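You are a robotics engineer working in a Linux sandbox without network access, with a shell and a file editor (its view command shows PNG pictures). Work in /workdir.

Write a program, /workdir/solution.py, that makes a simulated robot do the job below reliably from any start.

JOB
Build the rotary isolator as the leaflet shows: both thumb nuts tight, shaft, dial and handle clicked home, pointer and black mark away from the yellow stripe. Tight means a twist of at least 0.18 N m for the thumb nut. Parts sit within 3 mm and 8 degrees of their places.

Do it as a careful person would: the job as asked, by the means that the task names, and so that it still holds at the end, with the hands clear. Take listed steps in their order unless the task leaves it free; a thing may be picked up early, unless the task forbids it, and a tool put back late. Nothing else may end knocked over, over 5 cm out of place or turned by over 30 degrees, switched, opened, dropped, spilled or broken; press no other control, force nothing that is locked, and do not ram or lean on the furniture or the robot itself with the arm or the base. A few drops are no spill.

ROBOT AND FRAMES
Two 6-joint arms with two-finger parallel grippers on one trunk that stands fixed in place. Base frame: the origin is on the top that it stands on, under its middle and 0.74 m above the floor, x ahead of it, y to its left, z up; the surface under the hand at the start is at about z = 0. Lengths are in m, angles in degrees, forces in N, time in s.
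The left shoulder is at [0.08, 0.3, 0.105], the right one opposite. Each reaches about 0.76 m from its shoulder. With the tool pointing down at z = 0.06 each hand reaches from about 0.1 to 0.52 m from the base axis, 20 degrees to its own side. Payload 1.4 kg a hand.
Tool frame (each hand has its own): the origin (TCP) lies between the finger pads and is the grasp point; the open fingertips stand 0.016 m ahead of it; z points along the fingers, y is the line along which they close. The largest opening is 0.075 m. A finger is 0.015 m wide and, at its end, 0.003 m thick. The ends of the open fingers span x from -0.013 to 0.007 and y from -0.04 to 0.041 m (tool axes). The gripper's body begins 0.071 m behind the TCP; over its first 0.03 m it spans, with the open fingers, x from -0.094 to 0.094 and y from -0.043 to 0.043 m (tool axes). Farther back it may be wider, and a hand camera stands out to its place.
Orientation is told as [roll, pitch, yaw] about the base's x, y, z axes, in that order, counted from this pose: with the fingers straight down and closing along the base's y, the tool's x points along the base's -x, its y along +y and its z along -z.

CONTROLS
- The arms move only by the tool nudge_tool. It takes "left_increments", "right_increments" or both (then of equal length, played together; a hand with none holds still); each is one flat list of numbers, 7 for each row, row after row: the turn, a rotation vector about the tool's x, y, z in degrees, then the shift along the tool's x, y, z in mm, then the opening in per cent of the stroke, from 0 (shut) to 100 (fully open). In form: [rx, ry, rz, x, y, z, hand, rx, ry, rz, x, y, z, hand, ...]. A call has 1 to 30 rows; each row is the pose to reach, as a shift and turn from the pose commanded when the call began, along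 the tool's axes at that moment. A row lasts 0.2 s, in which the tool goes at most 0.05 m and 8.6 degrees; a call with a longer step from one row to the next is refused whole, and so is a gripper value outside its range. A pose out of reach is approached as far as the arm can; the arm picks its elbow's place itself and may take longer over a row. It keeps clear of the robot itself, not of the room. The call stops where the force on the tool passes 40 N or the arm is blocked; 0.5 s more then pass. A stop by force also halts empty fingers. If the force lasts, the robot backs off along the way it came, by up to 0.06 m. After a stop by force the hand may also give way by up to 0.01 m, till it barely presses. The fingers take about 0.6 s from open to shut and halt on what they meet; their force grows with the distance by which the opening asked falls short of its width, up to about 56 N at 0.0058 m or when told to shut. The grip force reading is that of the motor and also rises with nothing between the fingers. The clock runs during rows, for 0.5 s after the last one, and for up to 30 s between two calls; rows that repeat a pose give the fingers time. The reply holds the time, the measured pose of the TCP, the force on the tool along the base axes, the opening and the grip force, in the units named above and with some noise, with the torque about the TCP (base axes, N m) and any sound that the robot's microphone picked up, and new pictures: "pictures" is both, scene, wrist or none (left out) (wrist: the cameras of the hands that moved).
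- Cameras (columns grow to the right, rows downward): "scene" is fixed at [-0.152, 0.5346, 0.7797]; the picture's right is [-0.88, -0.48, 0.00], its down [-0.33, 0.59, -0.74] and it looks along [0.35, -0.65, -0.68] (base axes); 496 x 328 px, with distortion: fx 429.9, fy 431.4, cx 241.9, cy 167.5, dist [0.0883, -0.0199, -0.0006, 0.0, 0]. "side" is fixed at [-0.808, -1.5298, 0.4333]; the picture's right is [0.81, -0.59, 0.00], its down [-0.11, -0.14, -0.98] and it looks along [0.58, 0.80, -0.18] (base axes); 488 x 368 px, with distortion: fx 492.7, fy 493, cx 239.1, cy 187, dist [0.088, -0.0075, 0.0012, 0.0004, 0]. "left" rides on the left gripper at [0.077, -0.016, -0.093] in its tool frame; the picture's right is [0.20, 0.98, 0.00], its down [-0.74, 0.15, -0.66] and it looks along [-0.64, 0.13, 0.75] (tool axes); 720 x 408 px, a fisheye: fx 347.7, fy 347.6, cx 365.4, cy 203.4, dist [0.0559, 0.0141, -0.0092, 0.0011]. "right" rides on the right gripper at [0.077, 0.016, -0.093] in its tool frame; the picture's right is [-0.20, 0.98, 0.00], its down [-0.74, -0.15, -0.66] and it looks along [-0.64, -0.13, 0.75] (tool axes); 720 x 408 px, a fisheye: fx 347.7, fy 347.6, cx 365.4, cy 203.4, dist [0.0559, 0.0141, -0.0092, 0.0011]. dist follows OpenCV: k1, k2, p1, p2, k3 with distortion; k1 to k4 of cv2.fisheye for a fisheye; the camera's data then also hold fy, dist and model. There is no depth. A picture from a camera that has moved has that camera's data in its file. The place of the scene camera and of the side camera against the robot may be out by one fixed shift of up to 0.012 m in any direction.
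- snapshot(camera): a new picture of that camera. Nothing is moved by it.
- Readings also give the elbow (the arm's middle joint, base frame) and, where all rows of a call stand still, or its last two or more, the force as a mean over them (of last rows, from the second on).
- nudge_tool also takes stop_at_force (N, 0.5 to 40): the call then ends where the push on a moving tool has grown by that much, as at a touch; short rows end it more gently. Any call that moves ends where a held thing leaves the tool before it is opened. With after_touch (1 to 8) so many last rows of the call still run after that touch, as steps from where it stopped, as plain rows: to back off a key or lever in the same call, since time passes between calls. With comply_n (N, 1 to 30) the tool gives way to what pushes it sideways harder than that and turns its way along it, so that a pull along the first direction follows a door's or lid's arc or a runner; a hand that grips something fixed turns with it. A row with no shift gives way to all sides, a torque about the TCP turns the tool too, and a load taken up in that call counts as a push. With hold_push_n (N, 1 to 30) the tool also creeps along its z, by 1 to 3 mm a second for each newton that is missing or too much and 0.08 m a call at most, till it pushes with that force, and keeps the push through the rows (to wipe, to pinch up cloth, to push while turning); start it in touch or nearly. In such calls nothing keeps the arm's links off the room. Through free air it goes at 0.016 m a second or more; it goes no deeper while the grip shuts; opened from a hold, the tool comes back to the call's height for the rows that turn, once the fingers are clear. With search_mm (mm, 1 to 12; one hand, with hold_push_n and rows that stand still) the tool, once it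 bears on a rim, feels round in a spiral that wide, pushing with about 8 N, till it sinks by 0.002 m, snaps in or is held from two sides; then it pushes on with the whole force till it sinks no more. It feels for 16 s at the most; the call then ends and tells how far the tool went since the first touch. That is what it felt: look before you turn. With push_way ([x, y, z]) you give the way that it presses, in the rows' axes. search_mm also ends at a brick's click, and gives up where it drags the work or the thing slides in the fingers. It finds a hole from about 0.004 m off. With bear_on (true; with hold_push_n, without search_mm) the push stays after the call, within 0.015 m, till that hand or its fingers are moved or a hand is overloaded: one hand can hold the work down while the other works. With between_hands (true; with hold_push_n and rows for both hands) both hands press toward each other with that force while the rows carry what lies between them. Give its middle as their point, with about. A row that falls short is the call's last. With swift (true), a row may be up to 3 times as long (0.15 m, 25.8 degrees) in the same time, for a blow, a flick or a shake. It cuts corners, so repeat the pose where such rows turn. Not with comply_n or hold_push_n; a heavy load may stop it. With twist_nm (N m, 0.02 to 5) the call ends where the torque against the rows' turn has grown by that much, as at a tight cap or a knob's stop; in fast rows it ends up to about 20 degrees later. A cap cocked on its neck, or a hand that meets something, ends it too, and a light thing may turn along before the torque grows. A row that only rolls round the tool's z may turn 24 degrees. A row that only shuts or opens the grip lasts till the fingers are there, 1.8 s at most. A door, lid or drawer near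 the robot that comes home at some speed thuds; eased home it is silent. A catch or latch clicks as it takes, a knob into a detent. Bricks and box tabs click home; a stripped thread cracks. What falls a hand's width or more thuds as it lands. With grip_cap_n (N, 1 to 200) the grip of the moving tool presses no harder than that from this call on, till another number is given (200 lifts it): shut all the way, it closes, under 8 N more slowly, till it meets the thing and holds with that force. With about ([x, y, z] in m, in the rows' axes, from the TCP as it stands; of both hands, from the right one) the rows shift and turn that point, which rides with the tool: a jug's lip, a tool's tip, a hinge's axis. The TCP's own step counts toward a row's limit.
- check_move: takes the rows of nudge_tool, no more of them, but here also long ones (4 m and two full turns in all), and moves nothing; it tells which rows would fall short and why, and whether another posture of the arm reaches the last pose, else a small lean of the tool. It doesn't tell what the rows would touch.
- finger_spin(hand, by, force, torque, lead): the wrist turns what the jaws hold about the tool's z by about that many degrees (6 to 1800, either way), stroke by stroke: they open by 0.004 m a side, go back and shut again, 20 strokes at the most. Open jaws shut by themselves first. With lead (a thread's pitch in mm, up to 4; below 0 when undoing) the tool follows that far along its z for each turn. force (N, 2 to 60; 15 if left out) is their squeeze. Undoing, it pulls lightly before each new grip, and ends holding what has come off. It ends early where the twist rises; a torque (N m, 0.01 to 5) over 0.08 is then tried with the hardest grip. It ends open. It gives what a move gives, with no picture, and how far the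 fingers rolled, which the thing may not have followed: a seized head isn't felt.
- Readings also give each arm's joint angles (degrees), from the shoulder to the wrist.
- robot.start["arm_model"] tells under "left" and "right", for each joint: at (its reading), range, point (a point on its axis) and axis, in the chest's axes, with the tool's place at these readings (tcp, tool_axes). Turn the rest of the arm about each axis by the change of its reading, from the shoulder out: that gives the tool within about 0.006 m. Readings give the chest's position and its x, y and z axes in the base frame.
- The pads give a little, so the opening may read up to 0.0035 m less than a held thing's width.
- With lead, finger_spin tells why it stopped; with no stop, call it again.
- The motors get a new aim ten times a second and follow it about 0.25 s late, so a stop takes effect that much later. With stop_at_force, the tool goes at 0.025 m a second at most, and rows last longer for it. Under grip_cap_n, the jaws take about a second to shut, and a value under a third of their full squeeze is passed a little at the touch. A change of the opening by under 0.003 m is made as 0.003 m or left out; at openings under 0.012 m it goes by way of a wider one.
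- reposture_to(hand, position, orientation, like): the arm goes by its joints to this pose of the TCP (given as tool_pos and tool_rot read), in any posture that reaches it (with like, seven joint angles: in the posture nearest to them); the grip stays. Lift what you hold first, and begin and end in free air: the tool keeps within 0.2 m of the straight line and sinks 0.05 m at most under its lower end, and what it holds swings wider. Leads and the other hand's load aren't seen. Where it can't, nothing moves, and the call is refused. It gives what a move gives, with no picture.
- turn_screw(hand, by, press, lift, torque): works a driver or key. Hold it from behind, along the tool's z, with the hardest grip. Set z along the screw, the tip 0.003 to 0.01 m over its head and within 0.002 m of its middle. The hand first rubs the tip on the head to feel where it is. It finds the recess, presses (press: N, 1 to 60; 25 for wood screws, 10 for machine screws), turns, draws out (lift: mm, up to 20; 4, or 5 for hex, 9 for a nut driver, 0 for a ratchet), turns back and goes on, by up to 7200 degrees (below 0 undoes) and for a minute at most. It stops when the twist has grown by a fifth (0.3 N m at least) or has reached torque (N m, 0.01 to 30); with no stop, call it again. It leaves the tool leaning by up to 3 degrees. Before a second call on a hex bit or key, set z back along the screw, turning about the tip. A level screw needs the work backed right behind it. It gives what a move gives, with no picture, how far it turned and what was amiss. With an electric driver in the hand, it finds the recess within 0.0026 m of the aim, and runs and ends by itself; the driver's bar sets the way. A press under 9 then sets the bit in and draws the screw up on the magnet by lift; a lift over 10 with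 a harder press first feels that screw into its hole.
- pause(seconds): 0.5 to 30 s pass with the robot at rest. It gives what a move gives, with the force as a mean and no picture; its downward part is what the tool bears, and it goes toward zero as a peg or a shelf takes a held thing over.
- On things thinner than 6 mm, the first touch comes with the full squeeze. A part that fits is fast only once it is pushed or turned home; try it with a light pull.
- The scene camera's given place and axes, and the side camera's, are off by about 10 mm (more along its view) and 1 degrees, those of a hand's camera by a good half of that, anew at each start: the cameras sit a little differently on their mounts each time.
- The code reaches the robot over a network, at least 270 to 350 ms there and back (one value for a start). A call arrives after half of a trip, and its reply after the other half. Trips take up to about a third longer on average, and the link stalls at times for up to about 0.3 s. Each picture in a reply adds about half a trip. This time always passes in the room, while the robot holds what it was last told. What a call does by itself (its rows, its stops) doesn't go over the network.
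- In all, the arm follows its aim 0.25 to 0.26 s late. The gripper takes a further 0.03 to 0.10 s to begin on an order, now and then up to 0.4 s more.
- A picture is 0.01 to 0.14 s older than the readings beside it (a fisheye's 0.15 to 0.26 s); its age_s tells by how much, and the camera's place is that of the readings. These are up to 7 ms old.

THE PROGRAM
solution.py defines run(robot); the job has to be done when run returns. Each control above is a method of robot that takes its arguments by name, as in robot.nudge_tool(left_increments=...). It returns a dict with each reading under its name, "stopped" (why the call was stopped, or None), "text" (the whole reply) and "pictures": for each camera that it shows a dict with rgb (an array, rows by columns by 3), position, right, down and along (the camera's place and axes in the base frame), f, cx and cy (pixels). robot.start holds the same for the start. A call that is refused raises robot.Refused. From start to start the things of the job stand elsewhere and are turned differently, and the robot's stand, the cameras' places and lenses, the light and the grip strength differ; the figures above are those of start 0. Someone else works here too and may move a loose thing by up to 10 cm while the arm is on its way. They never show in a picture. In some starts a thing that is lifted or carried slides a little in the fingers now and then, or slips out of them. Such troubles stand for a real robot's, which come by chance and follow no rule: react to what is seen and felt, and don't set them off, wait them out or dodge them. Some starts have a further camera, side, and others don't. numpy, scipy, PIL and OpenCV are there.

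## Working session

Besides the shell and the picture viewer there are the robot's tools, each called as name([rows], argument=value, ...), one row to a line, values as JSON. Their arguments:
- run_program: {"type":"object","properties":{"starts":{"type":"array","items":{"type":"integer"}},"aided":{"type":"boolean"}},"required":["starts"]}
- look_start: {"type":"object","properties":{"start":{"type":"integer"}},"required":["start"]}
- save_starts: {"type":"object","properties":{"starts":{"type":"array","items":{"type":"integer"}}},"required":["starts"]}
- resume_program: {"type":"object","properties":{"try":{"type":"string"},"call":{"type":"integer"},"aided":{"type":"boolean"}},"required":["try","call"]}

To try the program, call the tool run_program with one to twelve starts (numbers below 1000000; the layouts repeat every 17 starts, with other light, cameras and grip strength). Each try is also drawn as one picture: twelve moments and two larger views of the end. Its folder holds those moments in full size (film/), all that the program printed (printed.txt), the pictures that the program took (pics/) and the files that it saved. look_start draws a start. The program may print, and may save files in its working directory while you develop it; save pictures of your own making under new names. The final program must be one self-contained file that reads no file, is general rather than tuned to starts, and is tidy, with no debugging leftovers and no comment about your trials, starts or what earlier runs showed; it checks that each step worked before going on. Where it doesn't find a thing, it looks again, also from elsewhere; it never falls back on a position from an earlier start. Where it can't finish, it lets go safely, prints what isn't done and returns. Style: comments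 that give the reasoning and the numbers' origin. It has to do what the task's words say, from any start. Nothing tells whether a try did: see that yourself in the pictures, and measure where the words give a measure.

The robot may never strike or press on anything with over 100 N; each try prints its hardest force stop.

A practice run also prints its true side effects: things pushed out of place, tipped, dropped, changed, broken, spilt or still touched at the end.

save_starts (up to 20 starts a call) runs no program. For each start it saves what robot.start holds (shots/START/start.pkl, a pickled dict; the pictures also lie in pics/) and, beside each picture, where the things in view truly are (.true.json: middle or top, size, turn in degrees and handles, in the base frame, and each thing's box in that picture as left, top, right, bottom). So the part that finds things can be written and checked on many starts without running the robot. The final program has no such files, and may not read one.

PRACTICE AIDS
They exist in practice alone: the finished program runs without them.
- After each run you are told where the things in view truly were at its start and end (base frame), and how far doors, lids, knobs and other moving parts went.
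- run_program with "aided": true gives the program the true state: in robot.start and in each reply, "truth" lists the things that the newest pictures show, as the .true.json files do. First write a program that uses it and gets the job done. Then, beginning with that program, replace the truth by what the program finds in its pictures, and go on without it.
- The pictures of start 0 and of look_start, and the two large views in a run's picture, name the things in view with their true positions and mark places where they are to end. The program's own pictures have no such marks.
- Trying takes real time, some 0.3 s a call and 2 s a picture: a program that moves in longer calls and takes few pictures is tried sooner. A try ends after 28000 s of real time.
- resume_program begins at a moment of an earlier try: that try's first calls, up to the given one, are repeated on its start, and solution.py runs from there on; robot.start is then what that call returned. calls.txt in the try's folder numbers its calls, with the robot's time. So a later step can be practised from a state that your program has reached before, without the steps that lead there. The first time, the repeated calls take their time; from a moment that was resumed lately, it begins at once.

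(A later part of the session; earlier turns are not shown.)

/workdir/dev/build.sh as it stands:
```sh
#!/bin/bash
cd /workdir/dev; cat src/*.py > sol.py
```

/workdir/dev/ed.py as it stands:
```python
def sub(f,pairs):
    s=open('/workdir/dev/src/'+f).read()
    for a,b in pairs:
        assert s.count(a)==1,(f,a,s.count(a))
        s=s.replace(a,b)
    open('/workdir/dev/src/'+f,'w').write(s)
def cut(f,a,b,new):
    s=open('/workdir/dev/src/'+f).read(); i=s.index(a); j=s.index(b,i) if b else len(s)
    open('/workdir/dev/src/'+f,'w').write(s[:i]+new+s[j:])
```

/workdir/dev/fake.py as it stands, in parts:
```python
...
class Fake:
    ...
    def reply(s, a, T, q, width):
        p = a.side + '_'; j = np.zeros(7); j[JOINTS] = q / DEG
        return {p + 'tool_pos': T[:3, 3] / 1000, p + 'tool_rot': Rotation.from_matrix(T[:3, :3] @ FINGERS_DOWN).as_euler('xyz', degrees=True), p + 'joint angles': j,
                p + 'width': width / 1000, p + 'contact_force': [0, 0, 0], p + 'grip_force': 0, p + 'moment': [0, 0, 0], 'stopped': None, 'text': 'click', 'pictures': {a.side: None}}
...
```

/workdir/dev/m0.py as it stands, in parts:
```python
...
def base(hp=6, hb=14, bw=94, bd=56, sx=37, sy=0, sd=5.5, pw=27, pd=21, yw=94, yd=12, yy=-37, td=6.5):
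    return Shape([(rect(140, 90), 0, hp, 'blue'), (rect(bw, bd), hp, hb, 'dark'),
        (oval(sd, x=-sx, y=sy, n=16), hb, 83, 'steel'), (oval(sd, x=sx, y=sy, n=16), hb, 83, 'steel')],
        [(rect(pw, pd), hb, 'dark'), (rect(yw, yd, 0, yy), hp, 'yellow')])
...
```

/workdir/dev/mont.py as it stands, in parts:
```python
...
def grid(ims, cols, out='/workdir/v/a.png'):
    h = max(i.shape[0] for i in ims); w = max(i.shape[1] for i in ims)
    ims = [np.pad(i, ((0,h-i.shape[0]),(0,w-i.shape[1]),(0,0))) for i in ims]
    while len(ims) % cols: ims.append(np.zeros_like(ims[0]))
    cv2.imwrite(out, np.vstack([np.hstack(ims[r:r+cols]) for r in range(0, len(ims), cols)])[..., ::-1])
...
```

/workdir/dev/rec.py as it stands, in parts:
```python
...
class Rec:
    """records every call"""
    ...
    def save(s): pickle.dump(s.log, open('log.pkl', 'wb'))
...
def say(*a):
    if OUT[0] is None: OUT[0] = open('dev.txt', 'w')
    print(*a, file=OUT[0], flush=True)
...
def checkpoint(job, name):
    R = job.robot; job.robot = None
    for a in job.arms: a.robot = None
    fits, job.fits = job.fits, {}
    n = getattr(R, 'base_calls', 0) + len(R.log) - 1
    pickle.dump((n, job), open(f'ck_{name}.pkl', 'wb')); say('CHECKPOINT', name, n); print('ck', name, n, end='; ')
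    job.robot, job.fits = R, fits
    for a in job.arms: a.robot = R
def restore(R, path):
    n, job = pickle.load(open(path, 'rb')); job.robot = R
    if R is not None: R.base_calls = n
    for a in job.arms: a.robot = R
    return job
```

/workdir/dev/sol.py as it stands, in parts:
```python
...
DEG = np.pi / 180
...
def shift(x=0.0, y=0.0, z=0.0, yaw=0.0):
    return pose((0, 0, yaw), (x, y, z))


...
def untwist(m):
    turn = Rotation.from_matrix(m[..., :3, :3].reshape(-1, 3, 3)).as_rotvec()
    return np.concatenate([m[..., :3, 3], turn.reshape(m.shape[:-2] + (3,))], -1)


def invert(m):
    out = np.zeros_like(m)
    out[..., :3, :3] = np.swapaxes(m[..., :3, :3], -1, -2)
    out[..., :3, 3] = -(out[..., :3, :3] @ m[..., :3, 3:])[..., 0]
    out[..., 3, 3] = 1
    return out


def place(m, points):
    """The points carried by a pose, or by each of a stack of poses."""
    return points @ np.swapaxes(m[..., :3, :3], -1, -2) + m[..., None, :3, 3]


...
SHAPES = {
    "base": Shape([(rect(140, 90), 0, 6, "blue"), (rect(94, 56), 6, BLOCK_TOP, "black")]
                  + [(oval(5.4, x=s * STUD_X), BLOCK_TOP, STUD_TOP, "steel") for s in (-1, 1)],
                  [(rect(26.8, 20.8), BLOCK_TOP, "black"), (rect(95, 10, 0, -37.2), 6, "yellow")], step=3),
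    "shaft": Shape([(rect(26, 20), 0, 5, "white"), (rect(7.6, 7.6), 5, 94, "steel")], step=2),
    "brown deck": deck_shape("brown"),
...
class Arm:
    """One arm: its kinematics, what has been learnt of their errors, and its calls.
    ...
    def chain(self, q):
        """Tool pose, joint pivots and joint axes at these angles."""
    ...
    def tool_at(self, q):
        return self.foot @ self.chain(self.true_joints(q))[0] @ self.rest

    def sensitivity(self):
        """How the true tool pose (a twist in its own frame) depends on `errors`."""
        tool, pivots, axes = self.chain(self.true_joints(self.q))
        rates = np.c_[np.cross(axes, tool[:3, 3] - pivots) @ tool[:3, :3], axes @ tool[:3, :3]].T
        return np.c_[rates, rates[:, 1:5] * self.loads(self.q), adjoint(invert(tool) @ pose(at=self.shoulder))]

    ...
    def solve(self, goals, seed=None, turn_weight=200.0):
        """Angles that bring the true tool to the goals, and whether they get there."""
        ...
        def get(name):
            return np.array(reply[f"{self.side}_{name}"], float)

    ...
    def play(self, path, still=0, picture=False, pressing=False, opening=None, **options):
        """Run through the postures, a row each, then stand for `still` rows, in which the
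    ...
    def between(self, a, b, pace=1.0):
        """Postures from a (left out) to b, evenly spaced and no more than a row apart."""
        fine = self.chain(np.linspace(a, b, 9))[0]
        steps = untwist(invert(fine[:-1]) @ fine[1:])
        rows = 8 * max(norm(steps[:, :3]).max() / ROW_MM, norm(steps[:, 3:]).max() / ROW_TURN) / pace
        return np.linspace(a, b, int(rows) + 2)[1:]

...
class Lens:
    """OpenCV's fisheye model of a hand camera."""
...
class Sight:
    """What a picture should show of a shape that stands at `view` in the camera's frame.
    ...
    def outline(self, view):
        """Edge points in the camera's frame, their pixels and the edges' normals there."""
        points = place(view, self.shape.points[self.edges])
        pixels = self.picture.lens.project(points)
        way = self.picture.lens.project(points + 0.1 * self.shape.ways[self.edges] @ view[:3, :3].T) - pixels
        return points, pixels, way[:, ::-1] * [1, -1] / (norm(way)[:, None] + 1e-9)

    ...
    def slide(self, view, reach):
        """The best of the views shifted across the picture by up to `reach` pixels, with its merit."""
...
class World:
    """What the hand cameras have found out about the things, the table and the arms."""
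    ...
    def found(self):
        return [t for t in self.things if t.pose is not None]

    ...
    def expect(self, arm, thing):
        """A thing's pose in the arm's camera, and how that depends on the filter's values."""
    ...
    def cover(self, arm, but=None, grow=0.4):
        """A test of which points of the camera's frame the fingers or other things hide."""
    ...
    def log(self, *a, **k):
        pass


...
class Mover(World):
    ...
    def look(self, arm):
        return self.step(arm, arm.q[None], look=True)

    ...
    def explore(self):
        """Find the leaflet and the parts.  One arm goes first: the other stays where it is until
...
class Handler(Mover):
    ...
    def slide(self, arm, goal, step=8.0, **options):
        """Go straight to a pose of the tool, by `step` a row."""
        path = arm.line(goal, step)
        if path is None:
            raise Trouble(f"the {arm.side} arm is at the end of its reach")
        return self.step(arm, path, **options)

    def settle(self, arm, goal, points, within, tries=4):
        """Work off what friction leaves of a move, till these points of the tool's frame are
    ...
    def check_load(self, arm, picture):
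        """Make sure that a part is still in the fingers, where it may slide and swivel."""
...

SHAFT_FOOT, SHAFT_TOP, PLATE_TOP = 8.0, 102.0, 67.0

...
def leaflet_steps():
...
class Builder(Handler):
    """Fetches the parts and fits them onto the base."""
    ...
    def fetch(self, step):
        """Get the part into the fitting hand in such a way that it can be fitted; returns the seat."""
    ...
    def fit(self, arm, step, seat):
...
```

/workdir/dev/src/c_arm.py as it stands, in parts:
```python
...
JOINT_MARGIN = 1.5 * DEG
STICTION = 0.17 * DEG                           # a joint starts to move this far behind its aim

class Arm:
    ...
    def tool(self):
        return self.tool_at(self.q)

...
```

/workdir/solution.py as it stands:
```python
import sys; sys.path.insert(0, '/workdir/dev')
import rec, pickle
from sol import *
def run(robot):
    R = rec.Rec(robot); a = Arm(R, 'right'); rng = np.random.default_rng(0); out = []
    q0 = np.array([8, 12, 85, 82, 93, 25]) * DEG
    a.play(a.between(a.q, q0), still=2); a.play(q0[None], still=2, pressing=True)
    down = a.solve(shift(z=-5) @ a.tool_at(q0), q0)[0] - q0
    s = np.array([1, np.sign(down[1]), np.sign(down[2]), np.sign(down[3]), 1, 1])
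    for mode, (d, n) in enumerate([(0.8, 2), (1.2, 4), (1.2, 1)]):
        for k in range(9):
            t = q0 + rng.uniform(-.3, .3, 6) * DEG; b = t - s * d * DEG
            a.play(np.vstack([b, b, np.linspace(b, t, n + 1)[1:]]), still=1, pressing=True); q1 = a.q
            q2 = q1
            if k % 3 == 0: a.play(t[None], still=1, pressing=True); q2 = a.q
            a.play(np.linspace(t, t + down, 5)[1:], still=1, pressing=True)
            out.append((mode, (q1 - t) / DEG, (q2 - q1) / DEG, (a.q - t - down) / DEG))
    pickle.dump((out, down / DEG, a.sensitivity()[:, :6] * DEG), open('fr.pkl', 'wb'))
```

```bash
cd /workdir/dev; cat >> rec.py <<'E'
# ---- state snapshots at each picture
SNAPS = []
ARM_KEYS = 'q errors rest mount opening width q_looked finger_fits'.split()
def state(job):
    ref = lambda p: None if p is None else ('arm', job.arms.index(p)) if p in job.arms else ('thing', job.things.index(p))
    return dict(things=[(t.pose, ref(t.parent), t.seen, t.misses) for t in job.things], cov=job.belief.covariance.copy(), leaflet=job.leaflet,
                arms=[({k: getattr(a, k) for k in ARM_KEYS}, ref(a.held)) for a in job.arms])
def set_state(job, s):
    deref = lambda r: None if r is None else (job.arms if r[0] == 'arm' else job.things)[r[1]]
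    for t, (p, r, seen, misses) in zip(job.things, s['things']): t.pose, t.parent, t.seen, t.misses, t.shape = p, deref(r), seen, misses, sol.SHAPES[t.kind]
    for a, (d, h) in zip(job.arms, s['arms']): a.__dict__.update(d); a.held = deref(h)
    job.belief.covariance, job.leaflet = s['cov'].copy(), s['leaflet']
def record_snaps():
    take_in = sol.World.take_in
    def f(self, arm, data):
        before = state(self); say(f'PIC {len(SNAPS)}'); out = take_in(self, arm, data)
        SNAPS.append((self.arms.index(arm), data, before, state(self))); return out
    sol.World.take_in = f
def save_snaps(): pickle.dump(SNAPS, open('snaps.pkl', 'wb'))
E
cat > drive.py <<'E'
"""development driver: optional resume from a checkpoint, optional last step"""
import json, traceback, rec
from sol import *
def run(robot):
    cfg = json.load(open('/workdir/dev/cfg.json')); R = rec.Rec(robot); rec.record_snaps()
    try:
        if cfg.get('ck'):
            job = rec.restore(R, '/workdir/runs/' + cfg['ck'])
            job.steps = leaflet_steps()
            for t in job.things: t.shape = SHAPES[t.kind]
        else:
            job = Builder(R); job.explore(); job.done = 0; rec.checkpoint(job, 'e')
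        if cfg.get('exp'):
            import exps; getattr(exps, cfg['exp'])(job, R)
        else:
          for step in job.steps[job.done:cfg.get('until', 99)]:
            for attempt in range(3):
                try:
                    rec.say('STEP', job.done, step.kind)
                    seat = job.fetch(step)
                    if not attempt: rec.checkpoint(job, f'{job.done}h')
                    job.fit(job.fitter, step, seat); break
                except Trouble as e:
                    print('TROUBLE', e); rec.say('TROUBLE', e)
            else: break
            job.done += 1; rec.checkpoint(job, f'{job.done}')
    except Exception: traceback.print_exc()
    for n, k, o in R.log[1:]:
        if 'pictures' in o: o['pictures'] = None
    R.save(); rec.save_snaps()
E
cat > snap.py <<'E'
"""snap.py RUN i,j,.. [crop x0,y0,x1,y1 (upright)] [scale] [n = no overlay]: pictures with the filter's outlines"""
import sys, pickle, glob, rec, mont, sol
from sol import *
_c = {}
def snaps(run):
    if run not in _c: _c.clear(); _c[run] = pickle.load(open(f'/workdir/runs/{run}/snaps.pkl', 'rb'))
    return _c[run]
_job = []
def load(run, i, after=True):
    if not _job: _job.append(rec.restore(None, '/workdir/runs/011_start2/ck_1.pkl'))
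    job = _job[0]; k, data, b, a = snaps(run)[i]; rec.set_state(job, a if after else b); arm = job.arms[k]; arm.lens = Lens(data)
    return job, arm, data
def overlay(job, arm, data, crop, s, draw=True):
    x0, y0, x1, y1 = crop; im = cv2.resize(data['rgb'][::-1, ::-1][y0:y1, x0:x1], None, fx=s, fy=s, interpolation=cv2.INTER_CUBIC)
    class P: lens = arm.lens
    for t in job.found() if draw else []:
        view = job.expect(arm, t)[0]
        if view[2, 3] < 0: continue
        sight = Sight(P, t.shape, view, job.cover(arm, t), most=5000)
        if len(sight.edges):
            for u, v in ((arm.lens.size - 1 - sight.outline(view)[1] - [x0, y0] + .5) * s - .5):
                cv2.circle(im, (int(u * 8), int(v * 8)), 7, (255, 0, 255) if t.parent is arm else (0, 255, 255) if t.parent else (255, 255, 0), -1, cv2.LINE_AA, 3)
    return im
if __name__ == '__main__':
    a = sys.argv; crop = tuple(map(int, a[3].split(','))) if len(a) > 3 else (0, 0, 720, 408); s = float(a[4]) if len(a) > 4 else 1
    ims = [overlay(*load(a[1], int(i)), crop, s, len(a) < 6) for i in a[2].split(',')]
    mont.grid(ims, max(1, min(len(ims), 1500 // ims[0].shape[1]))); print(len(snaps(a[1])))
E
cat > exps.py <<'E'
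import rec
from sol import *
def brief(r):
    return ' | '.join(l for l in r['text'].split('\n') if not l.startswith(('left_', 'right_', 'chest', 'clock', 'right joints', 'left joints')))
def deck1(job, R):
    arm, step = job.fitter, job.steps[job.done]; seat = job.fetch(step); thing = arm.held
    foot = place(thing.pose, thing.shape.corners[thing.shape.corners[:, 2] == 0])
    goal = lambda h, x=0, y=0: job.base.world @ shift(x, y, h) @ seat @ invert(thing.pose)
    offset = lambda: untwist(invert(job.base.world @ seat) @ thing.world) * [1, 1, 1, 57.3, 57.3, 57.3]
    e = 104 - 14
    for y in (-45, 45):
        job.slide(arm, goal(e + 10, 0, y), step=12, look=True); rec.say('at', offset())
    job.slide(arm, goal(e + 6), step=8, still=1); job.settle(arm, goal(e + 3), foot, 0.5, tries=4)
    job.look(arm); rec.say('at', offset()); job.settle(arm, goal(e + 2), foot, 0.4, tries=4)
    rec.checkpoint(job, 'x')
    job.slide(arm, goal(e - 4), step=1.3, still=1, pressing=True); rec.say('entry', offset(), arm.force)
    job.step(arm, arm.chain(arm.q)[0][:0].reshape(0,6) if False else arm.q[None], look=True); rec.say('at', offset())
E
cp /workdir/solution.py /tmp/old_sol.py; printf "import sys; sys.path.insert(0,'/workdir/dev')\nfrom drive import run\n" > /workdir/solution.py
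python - <<'E'
from ed import *
sub('h_job.py',[("8.0, 102.0, 67.0","9.5, 103.5, 67.0")])
E
bash build.sh; echo '{"ck":"011_start2/ck_1h.pkl","exp":"deck1"}' > cfg.json; tail -3 /workdir/runs/011_start2/calls.txt | cut -c1-200
```

```text
69 181.9 s nudge_tool
70 184.0 s nudge_tool
71 186.1 s nudge_tool
```

resume_program(try="011_start2", call=70)

```text
start 2: the program ran to its end; ended at 207 s after 14 calls; force stops 0; side effects: is deck1 is still touched; picture: runs/013_start2/film.png
truly, at the start (base frame, m): contact deck middle [0.221, 0.074, 0.008], turned 133.0 degrees; contact bridge middle [0.216, -0.414, 0.005], turned 161.0 degrees; switch cam middle [0.405, -0.19, 0.006], turned -103.0 degrees; contact deck middle [0.358, -0.005, 0.008], turned -144.0 degrees; contact bridge middle [0.296, -0.477, 0.005], turned -156.0 degrees; switch cam middle [0.106, -0.2, 0.006], turned -140.0 degrees; contact deck middle [0.185, 0.213, 0.008], turned 38.0 degrees; contact bridge middle [0.253, -0.573, 0.005], turned -95.0 degrees; switch cam middle [0.145, -0.35, 0.006], turned -179.0 degrees; end plate middle [0.148, -0.105, 0.007], turned -103.0 degrees; square shaft middle [0.222, -0.043, 0.047], turned -123.0 degrees; thumb nut middle [0.164, -0.564, 0.007], turned 39.0 degrees; thumb nut middle [0.412, -0.257, 0.007], turned 59.0 degrees; dial plate middle [0.291, -0.317, 0.012], turned -157.0 degrees; switch handle middle [0.405, -0.447, 0.015], turned 124.0 degrees; isolator base middle [0.295, -0.15, 0.042], turned -90.0 degrees
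truly, at the end (base frame, m): contact deck middle [0.295, -0.151, 0.108], turned -90.0 degrees; contact bridge middle [0.216, -0.414, 0.005], turned 161.0 degrees; switch cam middle [0.405, -0.19, 0.006], turned -103.0 degrees; contact deck middle [0.358, -0.005, 0.008], turned -144.0 degrees; contact bridge middle [0.296, -0.477, 0.005], turned -156.0 degrees; switch cam middle [0.106, -0.2, 0.006], turned -140.0 degrees; contact deck middle [0.185, 0.213, 0.008], turned 38.0 degrees; contact bridge middle [0.253, -0.573, 0.005], turned -95.0 degrees; switch cam middle [0.145, -0.35, 0.006], turned -179.0 degrees; end plate middle [0.148, -0.105, 0.007], turned -103.0 degrees; square shaft middle [0.295, -0.15, 0.057], turned -90.0 degrees; thumb nut middle [0.164, -0.564, 0.007], turned 39.0 degrees; thumb nut middle [0.412, -0.257, 0.007], turned 59.0 degrees; dial plate middle [0.291, -0.317, 0.012], turned -157.0 degrees; switch handle middle [0.405, -0.447, 0.015], turned 124.0 degrees; isolator base middle [0.295, -0.15, 0.042], turned -90.0 degrees
ck x 82;
```

```bash
cd /workdir/dev; cut -c1-150 ../runs/013_start2/dev.txt; python snap.py 013_start2 0,1,2,3
```

```text
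PIC 0
  brown deck     r m=0.73 e=0.60 b=0.86 k=0.85 n=309 r=120 2.04 0.8
  end plate      r m=0.77 e=0.85 b=0.76 k=0.61 n=417 r=258 1.9 0.9
  cam            r m=0.80 e=0.87 b=0.69 k=0.78 n=150 r=282 2.69 1.0
at [  1.16 -42.28 100.33  -0.33  -0.44   1.13]
PIC 1
  brown deck     r m=0.71 e=0.60 b=0.87 k=0.78 n=309 r=120 0.65 0.8
  base           r m=0.84 e=0.73 b=0.94 k=0.97 n=164 r=230 4.16 0.34
  end plate      r m=0.74 e=0.82 b=0.71 k=0.57 n=371 r=296 6.46 0.86
  shaft          r m=0.73 e=0.58 b=0.94 k=0.76 n=141 r=222 8.59 0.63
at [ -0.77  44.7  100.67   0.71   1.15  -1.05]
settle  2.28 [ 0.1   1.37 -2.2  -0.96  0.45 -0.97]
settle  1.25 [ 1.29 -0.35 -0.   -0.15 -0.4   0.12]
settle  1.45 [-1.08  0.72 -0.31  0.23 -0.1  -0.29]
settle  1.98 [ 0.73 -1.63 -0.1   0.13 -0.11  0.42]
settle  1.75 [-1.57 -0.11 -0.31  0.13 -0.09 -0.18]
PIC 2
  brown deck     r m=0.72 e=0.58 b=0.87 k=0.82 n=309 r=120 0.78 0.8
  end plate      r m=0.75 e=0.82 b=0.73 k=0.59 n=390 r=268 0.93 0.85
  cam            r m=0.86 e=0.89 b=0.81 k=0.88 n=126 r=253 3.16 0.79
at [-0.64 -0.03 92.84  0.09  0.04 -0.04]
settle  0.74 [-0.62  0.04 -0.87  0.09 -0.04  0.04]
settle  1.79 [ 1.5   0.07  0.73 -0.19  0.16  0.27]
settle  1.37 [-1.13  0.55 -0.78  0.09 -0.14 -0.06]
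settle  2.1 [ 1.61  0.49  1.16 -0.19  0.26  0.27]
settle  2.06 [-1.71 -0.77 -1.08  0.19 -0.15 -0.07]
CHECKPOINT x 82
entry [ 0.47 -0.64 86.64 -0.19 -0.16 -0.07] [1.1 0.5 0.3]
PIC 3
  brown deck     r m=0.73 e=0.61 b=0.87 k=0.82 n=309 r=120 0.48 0.8
  end plate      r m=0.75 e=0.82 b=0.73 k=0.59 n=407 r=263 2.58 0.89
  cam            r m=0.83 e=0.86 b=0.75 k=0.86 n=150 r=248 1.79 1.0
at [ 0.68 -1.86 86.09 -0.35 -0.27  0.09]
4
```

View /workdir/v/a.png

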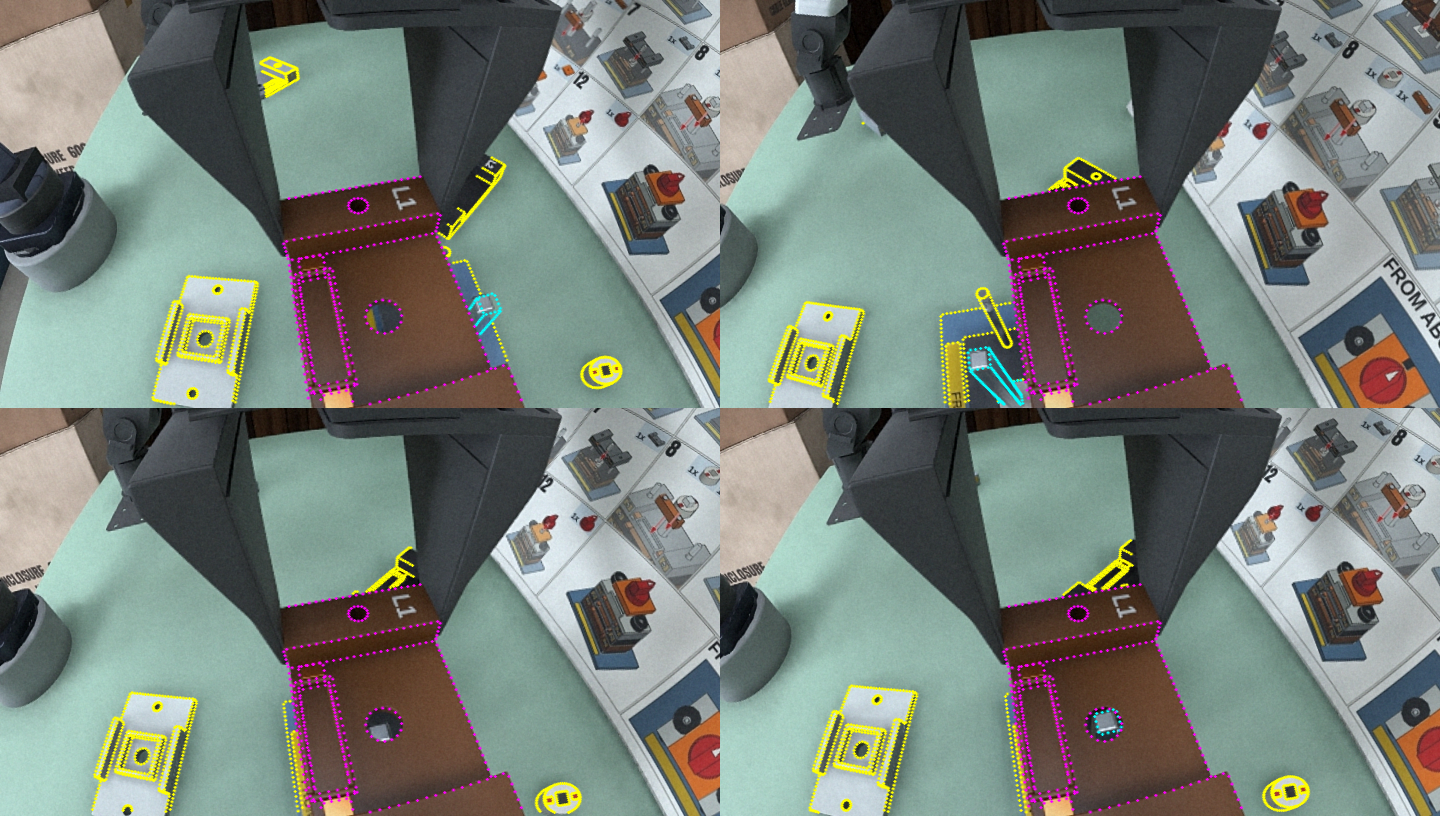

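```bash
cd /workdir/dev; cat t11.py; python t11.py 013_start2; python snap.py 013_start2 1,2,3 230,270,430,408 3.6; cat /tmp/old_sol.py
```

```text
import sys,pickle
from sol import *
np.set_printoptions(linewidth=200,suppress=True,precision=2,formatter={'float':lambda v:'%5.2f'%v})
L=pickle.load(open(f'../runs/{sys.argv[1]}/log.pkl','rb'))
class R: start=pickle.load(open('../runs/010_start2/log.pkl','rb'))[0][2]
a=Arm(R,'right'); a.note(L[0][2]); C=a.read; qc=a.q
for i,(n,kw,o) in enumerate(L):
    if n=='nudge_tool' and 'right_increments' in kw:
        r=np.array(kw['right_increments']).reshape(-1,7); C=C@pose(r[-1,:3]*DEG,r[-1,3:6]); q0=a.q; a.note(o); new=a.descend_on(C,a.q,8)[0]
        if np.abs(new-qc).max()<8*DEG: print(i,'cmd',(new-qc)/DEG,'moved',(a.q-q0)/DEG,'lag',(a.q-new)/DEG)
        else: print(i,'long',' '*78,'lag',(a.q-new)/DEG)
        qc=new
1 long                                                                                lag [-0.07  0.53 -0.67  0.66  0.04 -1.28]
2 long                                                                                lag [-0.12 -0.24  0.16 -0.44 -0.18 -0.11]
3 long                                                                                lag [-0.04  0.35 -0.32  0.46 -0.45 -1.05]
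4 cmd [-0.40 -0.63  1.22 -1.61  0.33  0.94] moved [-0.47 -0.89  1.51 -1.79 -0.08  0.67] lag [-0.10  0.08 -0.02  0.29 -0.86 -1.32]
5 cmd [ 0.73  0.64 -0.66  0.52  0.39  0.28] moved [ 0.68  0.06 -0.13 -0.03  0.48  0.27] lag [-0.16 -0.49  0.50 -0.27 -0.77 -1.32]
6 cmd [-0.62  0.18 -0.15  0.19 -0.42  0.01] moved [-0.58  0.26 -0.27  0.09 -0.07  0.12] lag [-0.13 -0.41  0.39 -0.37 -0.42 -1.21]
7 cmd [ 0.65 -0.38  0.43  0.12 -0.02 -0.45] moved [ 0.51  0.03 -0.11  0.07  0.00 -0.09] lag [-0.27  0.00 -0.15 -0.42 -0.40 -0.85]
8 cmd [ 0.00  0.00 -0.00  0.00 -0.00  0.00] moved [ 0.01 -0.02  0.04 -0.03 -0.00  0.01] lag [-0.26 -0.02 -0.11 -0.44 -0.40 -0.83]
9 cmd [-0.43 -0.02  0.40 -0.46 -0.02 -0.13] moved [-0.29  0.01  0.40 -0.06 -0.04 -0.07] lag [-0.12  0.02 -0.11 -0.04 -0.41 -0.77]
10 cmd [ 0.54 -0.01 -0.53 -0.05  0.01 -0.06] moved [ 0.38 -0.09 -0.30 -0.03 -0.04  0.06] lag [-0.28 -0.06  0.12 -0.02 -0.47 -0.65]
11 cmd [-0.53  0.40  0.46 -0.02  0.37 -0.12] moved [-0.31  0.06  0.44 -0.02  0.11  0.02] lag [-0.06 -0.40  0.10 -0.03 -0.73 -0.51]
12 cmd [ 0.47  0.01 -0.66 -0.00 -0.40 -0.14] moved [ 0.26  0.17 -0.82  0.08 -0.04 -0.07] lag [-0.27 -0.24 -0.05  0.05 -0.37 -0.44]
13 cmd [-0.11 -0.20  1.89 -1.45 -0.02 -0.04] moved [-0.10 -0.10  1.68 -1.08 -0.03  0.02] lag [-0.27 -0.14 -0.27  0.43 -0.38 -0.37]
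14 cmd [-0.00  0.10 -0.22  0.37 -0.01  0.06] moved [ 0.07 -0.06  0.24 -0.04  0.01 -0.02] lag [-0.19 -0.31  0.19  0.01 -0.35 -0.45]
4
import sys; sys.path.insert(0, '/workdir/dev')
import rec, pickle
from sol import *
def run(robot):
    R = rec.Rec(robot); a = Arm(R, 'right'); rng = np.random.default_rng(0); out = []
    q0 = np.array([8, 12, 85, 82, 93, 25]) * DEG
    a.play(a.between(a.q, q0), still=2); a.play(q0[None], still=2, pressing=True)
    down = a.solve(shift(z=-5) @ a.tool_at(q0), q0)[0] - q0
    s = np.array([1, np.sign(down[1]), np.sign(down[2]), np.sign(down[3]), 1, 1])
    for mode, (d, n) in enumerate([(0.8, 2), (1.2, 4), (1.2, 1)]):
        for k in range(9):
            t = q0 + rng.uniform(-.3, .3, 6) * DEG; b = t - s * d * DEG
            a.play(np.vstack([b, b, np.linspace(b, t, n + 1)[1:]]), still=1, pressing=True); q1 = a.q
            q2 = q1
            if k % 3 == 0: a.play(t[None], still=1, pressing=True); q2 = a.q
            a.play(np.linspace(t, t + down, 5)[1:], still=1, pressing=True)
            out.append((mode, (q1 - t) / DEG, (q2 - q1) / DEG, (a.q - t - down) / DEG))
    pickle.dump((out, down / DEG, a.sensitivity()[:, :6] * DEG), open('fr.pkl', 'wb'))
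```

View /workdir/v/a.png

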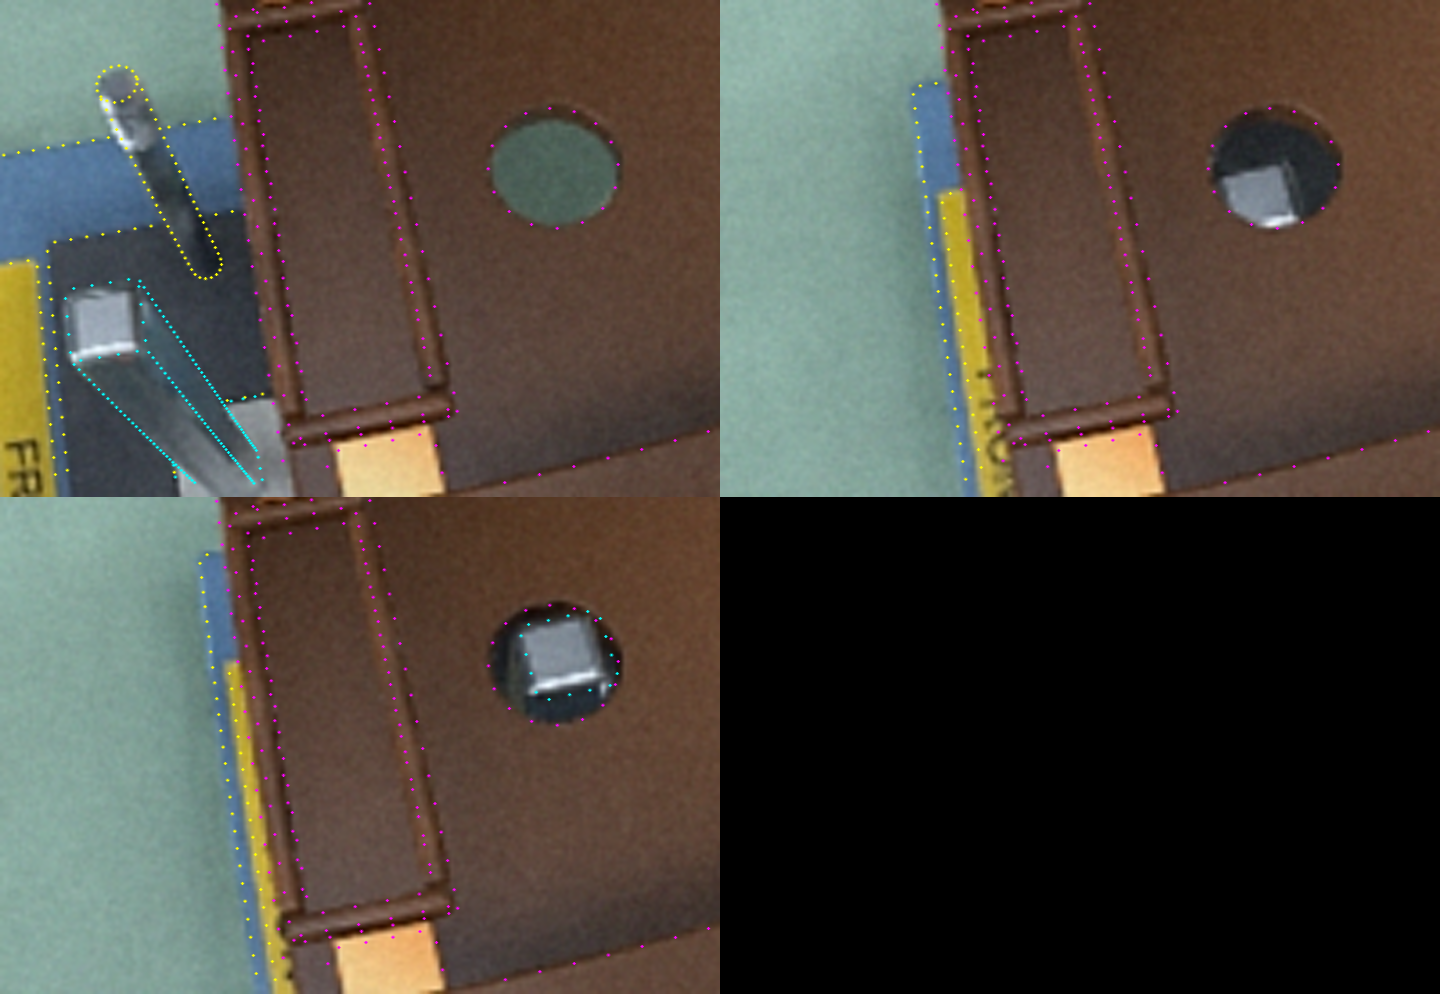

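```bash
cd /workdir; cat > solution.py <<'E'
import sys; sys.path.insert(0, '/workdir/dev')
import rec, pickle
from sol import *
def run(robot):
    R = rec.Rec(robot); a = Arm(R, 'right'); rng = np.random.default_rng(0); out = []
    q0 = np.array([25, 12, 85, 82, 93, 25]) * DEG
    a.play(a.between(a.q, q0), still=2); a.play(q0[None], still=2, pressing=True)
    down = a.solve(shift(z=-5) @ a.tool_at(q0), q0)[0] - q0
    w = np.array([.55, 1, -1, 1, 1, 1.8]) * DEG
    pats = [np.linspace(1.0, 0.1, 14) * (-1) ** np.arange(14), np.repeat(np.linspace(.55, .1, 10) * (-1) ** np.arange(10), 2), np.repeat(np.linspace(.5, .15, 5) * (-1) ** np.arange(5), 2), np.zeros(2)]
    for mode, p in enumerate(pats):
        for k in range(8):
            t = q0 + rng.uniform(-.4, .4, 6) * DEG
            a.play(np.vstack([t + p[:, None] * w, t]), still=0, pressing=True); q1 = a.q
            a.play(np.linspace(t, t + down, 5)[1:], still=1, pressing=True)
            out.append((mode, (q1 - t) / DEG, (a.q - t - down) / DEG))
    pickle.dump((out, down / DEG, a.sensitivity()[:, :6] * DEG), open('fr.pkl', 'wb'))
E
```

```text
(no output)
```

run_program(starts=[2])

```text
start 2: the program ran to its end; ended at 166 s after 66 calls; force stops 0; side effects: none; picture: runs/014_start2/film.png
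truly, at the start (base frame, m): contact deck middle [0.221, 0.074, 0.008], turned 133.0 degrees; contact bridge middle [0.216, -0.414, 0.005], turned 161.0 degrees; switch cam middle [0.405, -0.19, 0.006], turned -103.0 degrees; contact deck middle [0.358, -0.005, 0.008], turned -144.0 degrees; contact bridge middle [0.296, -0.477, 0.005], turned -156.0 degrees; switch cam middle [0.106, -0.2, 0.006], turned -140.0 degrees; contact deck middle [0.185, 0.213, 0.008], turned 38.0 degrees; contact bridge middle [0.253, -0.573, 0.005], turned -95.0 degrees; switch cam middle [0.145, -0.35, 0.006], turned -179.0 degrees; end plate middle [0.148, -0.105, 0.007], turned -103.0 degrees; square shaft middle [0.222, -0.043, 0.047], turned -123.0 degrees; thumb nut middle [0.164, -0.564, 0.007], turned 39.0 degrees; thumb nut middle [0.412, -0.257, 0.007], turned 59.0 degrees; dial plate middle [0.291, -0.317, 0.012], turned -157.0 degrees; switch handle middle [0.405, -0.447, 0.015], turned 124.0 degrees; isolator base middle [0.295, -0.15, 0.042], turned -90.0 degrees
truly, at the end (base frame, m): contact deck middle [0.221, 0.074, 0.008], turned 133.0 degrees; contact bridge middle [0.216, -0.414, 0.005], turned 161.0 degrees; switch cam middle [0.405, -0.19, 0.006], turned -103.0 degrees; contact deck middle [0.358, -0.005, 0.008], turned -144.0 degrees; contact bridge middle [0.296, -0.477, 0.005], turned -156.0 degrees; switch cam middle [0.106, -0.2, 0.006], turned -140.0 degrees; contact deck middle [0.185, 0.213, 0.008], turned 38.0 degrees; contact bridge middle [0.253, -0.573, 0.005], turned -95.0 degrees; switch cam middle [0.145, -0.35, 0.006], turned -179.0 degrees; end plate middle [0.148, -0.105, 0.007], turned -103.0 degrees; square shaft middle [0.222, -0.043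, 0.047], turned -123.0 degrees; thumb nut middle [0.164, -0.564, 0.007], turned 39.0 degrees; thumb nut middle [0.412, -0.257, 0.007], turned 59.0 degrees; dial plate middle [0.291, -0.317, 0.012], turned -157.0 degrees; switch handle middle [0.405, -0.447, 0.015], turned 124.0 degrees; isolator base middle [0.295, -0.15, 0.042], turned -90.0 degrees
```

```bash
cd /workdir; python - <<'E'
import pickle,numpy as np
np.set_printoptions(linewidth=200,suppress=True,precision=2,formatter={'float':lambda v:'%5.2f'%v})
out,down,S=pickle.load(open('runs/014_start2/fr.pkl','rb'))
print(down)
for m in range(4):
    A=np.array([o[1] for o in out if o[0]==m]);B=np.array([o[2] for o in out if o[0]==m])
    print(m,'mean',A.mean(0),'sd',A.std(0),'xyz sd',(A@S[:3].T).std(0))
    print('  down',B.mean(0),'sd',B.std(0),'xyz sd',(B@S[:3].T).std(0),'shift',((B-A)@S[:3].T).mean(0),((B-A)@S[:3].T).std(0))
E
```

```text
[-0.00 -0.12  1.29 -1.17 -0.00 -0.00]
0 mean [ 0.17 -0.88  1.17 -0.31  0.53  0.94] sd [ 0.06  0.07  0.08  0.11  0.09  0.11] xyz sd [ 0.38  0.26  0.23]
  down [ 0.18 -0.80  1.01  0.20  0.53  0.96] sd [ 0.10  0.05  0.16  0.12  0.10  0.12] xyz sd [ 0.35  0.45  0.62] shift [ 1.34 -0.61 -0.57] [ 0.40  0.33  0.54]
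1 mean [ 0.14 -0.86  1.12 -0.24  0.41  0.87] sd [ 0.06  0.09  0.08  0.04  0.06  0.08] xyz sd [ 0.40  0.39  0.35]
  down [ 0.13 -0.78  0.94  0.25  0.41  0.88] sd [ 0.05  0.05  0.11  0.10  0.05  0.07] xyz sd [ 0.24  0.23  0.52] shift [ 1.14 -0.65 -0.62] [ 0.52  0.36  0.34]
2 mean [ 0.16 -0.86  1.17 -0.29  0.50  0.88] sd [ 0.09  0.14  0.15  0.14  0.11  0.09] xyz sd [ 0.63  0.44  0.62]
  down [ 0.15 -0.77  0.95  0.29  0.49  0.90] sd [ 0.09  0.13  0.18  0.11  0.09  0.08] xyz sd [ 0.32  0.53  0.52] shift [ 1.36 -0.75 -0.80] [ 0.65  0.44  0.67]
3 mean [ 0.04 -1.01  1.36 -0.50  0.51  0.55] sd [ 0.08  0.26  0.27  0.23  0.18  0.18] xyz sd [ 0.27  0.80  0.75]
  down [ 0.08 -0.86  0.98  0.29  0.54  0.58] sd [ 0.08  0.18  0.13  0.12  0.16  0.18] xyz sd [ 0.41  0.63  1.00] shift [ 1.62 -0.67 -1.28] [ 0.53  0.44  0.85]
```

```bash
cd /workdir/dev; printf "import sys; sys.path.insert(0,'/workdir/dev')\nfrom drive import run\n" > /workdir/solution.py
cat >> exps.py <<'E'
def tools(job):
    arm, step = job.fitter, job.steps[job.done]; seat = job.fetch(step); thing = arm.held
    foot = place(thing.pose, thing.shape.corners[thing.shape.corners[:, 2] == 0])
    goal = lambda h, x=0, y=0, yaw=0: job.base.world @ shift(x, y, h) @ seat @ shift(yaw=yaw * DEG) @ invert(thing.pose)
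    offset = lambda: untwist(invert(job.base.world @ seat) @ thing.world) * [1, 1, 1, 57.3, 57.3, 57.3]
    return arm, step, seat, thing, foot, goal, offset
def deck2(job, R):
    arm, step, seat, thing, foot, goal, offset = tools(job); e = 90
    job.slide(arm, goal(e + 2, 2.0, 1.8), step=1.3, still=1); rec.say('at', offset())
    job.slide(arm, goal(e - 3, 2.0, 1.8), step=1.3, still=1, pressing=True); rec.say('entry', offset(), arm.force)
    job.look(arm); rec.say('at', offset(), untwist(thing.pose) * [1, 1, 1, 57.3, 57.3, 57.3])
    arm.play(arm.q[None], still=2, hold_push_n=3, search_mm=4, push_way=(-arm.tool[2, :3]).round(3).tolist()); rec.say('search', offset(), arm.force, arm.reply['clock'], brief(arm.reply))
    job.check_load(arm, job.look(arm)); rec.say('at', offset())
    rec.checkpoint(job, 'y')
E
sed -i 's/^STICTION = 0.17 \* DEG /STICTION = np.array([0.07, 0.2, 0.12, 0.25, 0.17, 0.25]) * DEG /' src/c_arm.py; bash build.sh; echo '{"ck":"013_start2/ck_x.pkl","exp":"deck2"}' > cfg.json
```

```text
(no output)
```

resume_program(try="013_start2", call=82)

```text
start 2: the program ran to its end; ended at 230 s after 5 calls; force stops 0; side effects: is deck1 is still touched; picture: runs/015_start2/film.png
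truly, at the start (base frame, m): contact deck middle [0.221, 0.074, 0.008], turned 133.0 degrees; contact bridge middle [0.216, -0.414, 0.005], turned 161.0 degrees; switch cam middle [0.405, -0.19, 0.006], turned -103.0 degrees; contact deck middle [0.358, -0.005, 0.008], turned -144.0 degrees; contact bridge middle [0.296, -0.477, 0.005], turned -156.0 degrees; switch cam middle [0.106, -0.2, 0.006], turned -140.0 degrees; contact deck middle [0.185, 0.213, 0.008], turned 38.0 degrees; contact bridge middle [0.253, -0.573, 0.005], turned -95.0 degrees; switch cam middle [0.145, -0.35, 0.006], turned -179.0 degrees; end plate middle [0.148, -0.105, 0.007], turned -103.0 degrees; square shaft middle [0.222, -0.043, 0.047], turned -123.0 degrees; thumb nut middle [0.164, -0.564, 0.007], turned 39.0 degrees; thumb nut middle [0.412, -0.257, 0.007], turned 59.0 degrees; dial plate middle [0.291, -0.317, 0.012], turned -157.0 degrees; switch handle middle [0.405, -0.447, 0.015], turned 124.0 degrees; isolator base middle [0.295, -0.15, 0.042], turned -90.0 degrees
truly, at the end (base frame, m): contact deck middle [0.295, -0.151, 0.046], turned -89.0 degrees; contact bridge middle [0.216, -0.414, 0.005], turned 161.0 degrees; switch cam middle [0.405, -0.19, 0.006], turned -103.0 degrees; contact deck middle [0.358, -0.005, 0.008], turned -144.0 degrees; contact bridge middle [0.296, -0.477, 0.005], turned -156.0 degrees; switch cam middle [0.106, -0.2, 0.006], turned -140.0 degrees; contact deck middle [0.185, 0.213, 0.008], turned 38.0 degrees; contact bridge middle [0.253, -0.573, 0.005], turned -95.0 degrees; switch cam middle [0.145, -0.35, 0.006], turned -179.0 degrees; end plate middle [0.148, -0.105, 0.007], turned -103.0 degrees; square shaft middle [0.295,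 -0.15, 0.057], turned -90.0 degrees; thumb nut middle [0.164, -0.564, 0.007], turned 39.0 degrees; thumb nut middle [0.412, -0.257, 0.007], turned 59.0 degrees; dial plate middle [0.291, -0.317, 0.012], turned -157.0 degrees; switch handle middle [0.405, -0.447, 0.015], turned 124.0 degrees; isolator base middle [0.295, -0.15, 0.042], turned -90.0 degrees
Traceback (most recent call last):
  File "/workdir/dev/drive.py", line 14, in run
    import exps; getattr(exps, cfg['exp'])(job, R)
                 ~~~~~~~~~~~~~~~~~~~~~~~~~^^^^^^^^
  File "/workdir/dev/exps.py", line 30, in deck2
    job.check_load(arm, job.look(arm)); rec.say('at', offset())
    ~~~~~~~~~~~~~~^^^^^^^^^^^^^^^^^^^^
  File "/workdir/dev/sol.py", line 1561, in check_load
    raise Trouble(f"the {thing.kind} can't be made out in the fingers")
sol.Trouble: the brown deck can't be made out in the fingers
```

```bash
cd /workdir/dev; cut -c1-450 ../runs/015_start2/dev.txt; tail -5 ../runs/015_start2/calls.txt; python snap.py 015_start2 0,1 130,150,500,408 2
```

```text
at [ 0.15  2.13 92.64  0.11  0.16 -0.14]
entry [ 2.74  0.01 85.44 -0.36 -0.26 -0.19] [ 0.9  1.3 -0.3]
PIC 0
  brown deck     r m=0.73 e=0.61 b=0.88 k=0.82 n=309 r=120 0.72 0.8
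  end plate      r m=0.75 e=0.82 b=0.75 k=0.60 n=414 r=263 3.66 0.91
  cam            r m=0.82 e=0.85 b=0.72 k=0.89 n=150 r=246 5.77 1.0
at [ 2.01 -0.57 84.75 -0.48 -0.3   0.12] [  35.79    0.06   20.25 -179.79    0.2    -0.11]
search [ 1.29 -0.37 23.96 -0.49  0.2   0.35] [-0.6  2.1  0.9] 228.6 the right tool went since the first touch: [-0.0002, 0.0012, -0.0456]
PIC 1
  brown deck     r m=0.72 e=0.55 b=0.92 k=0.88 n=273 r=119 3.59 0.71
  base           r m=0.84 e=0.72 b=0.98 k=0.93 n=121 r=155 2.23 0.25
  end plate      r m=0.71 e=0.75 b=0.72 k=0.58 n=455 r=217 7.73 1.0
  shaft          r m=0.29 e=0.58 b=0.00 k=0.00 n=109 r=147 3.93 0.49
  cam            r m=0.82 e=0.89 b=0.61 k=0.95 n=150 r=195 2.41 1.0
  brown deck     r m=0.72 e=0.55 b=0.92 k=0.87 n=274 r=118 2.34 0.71
held  [  35.78    0.06   20.26 -179.8     0.2    -0.13]
83 205.3 s nudge_tool
84 207.3 s nudge_tool
85 208.7 s nudge_tool
86 228.6 s nudge_tool
87 230.0 s nudge_tool
2
```

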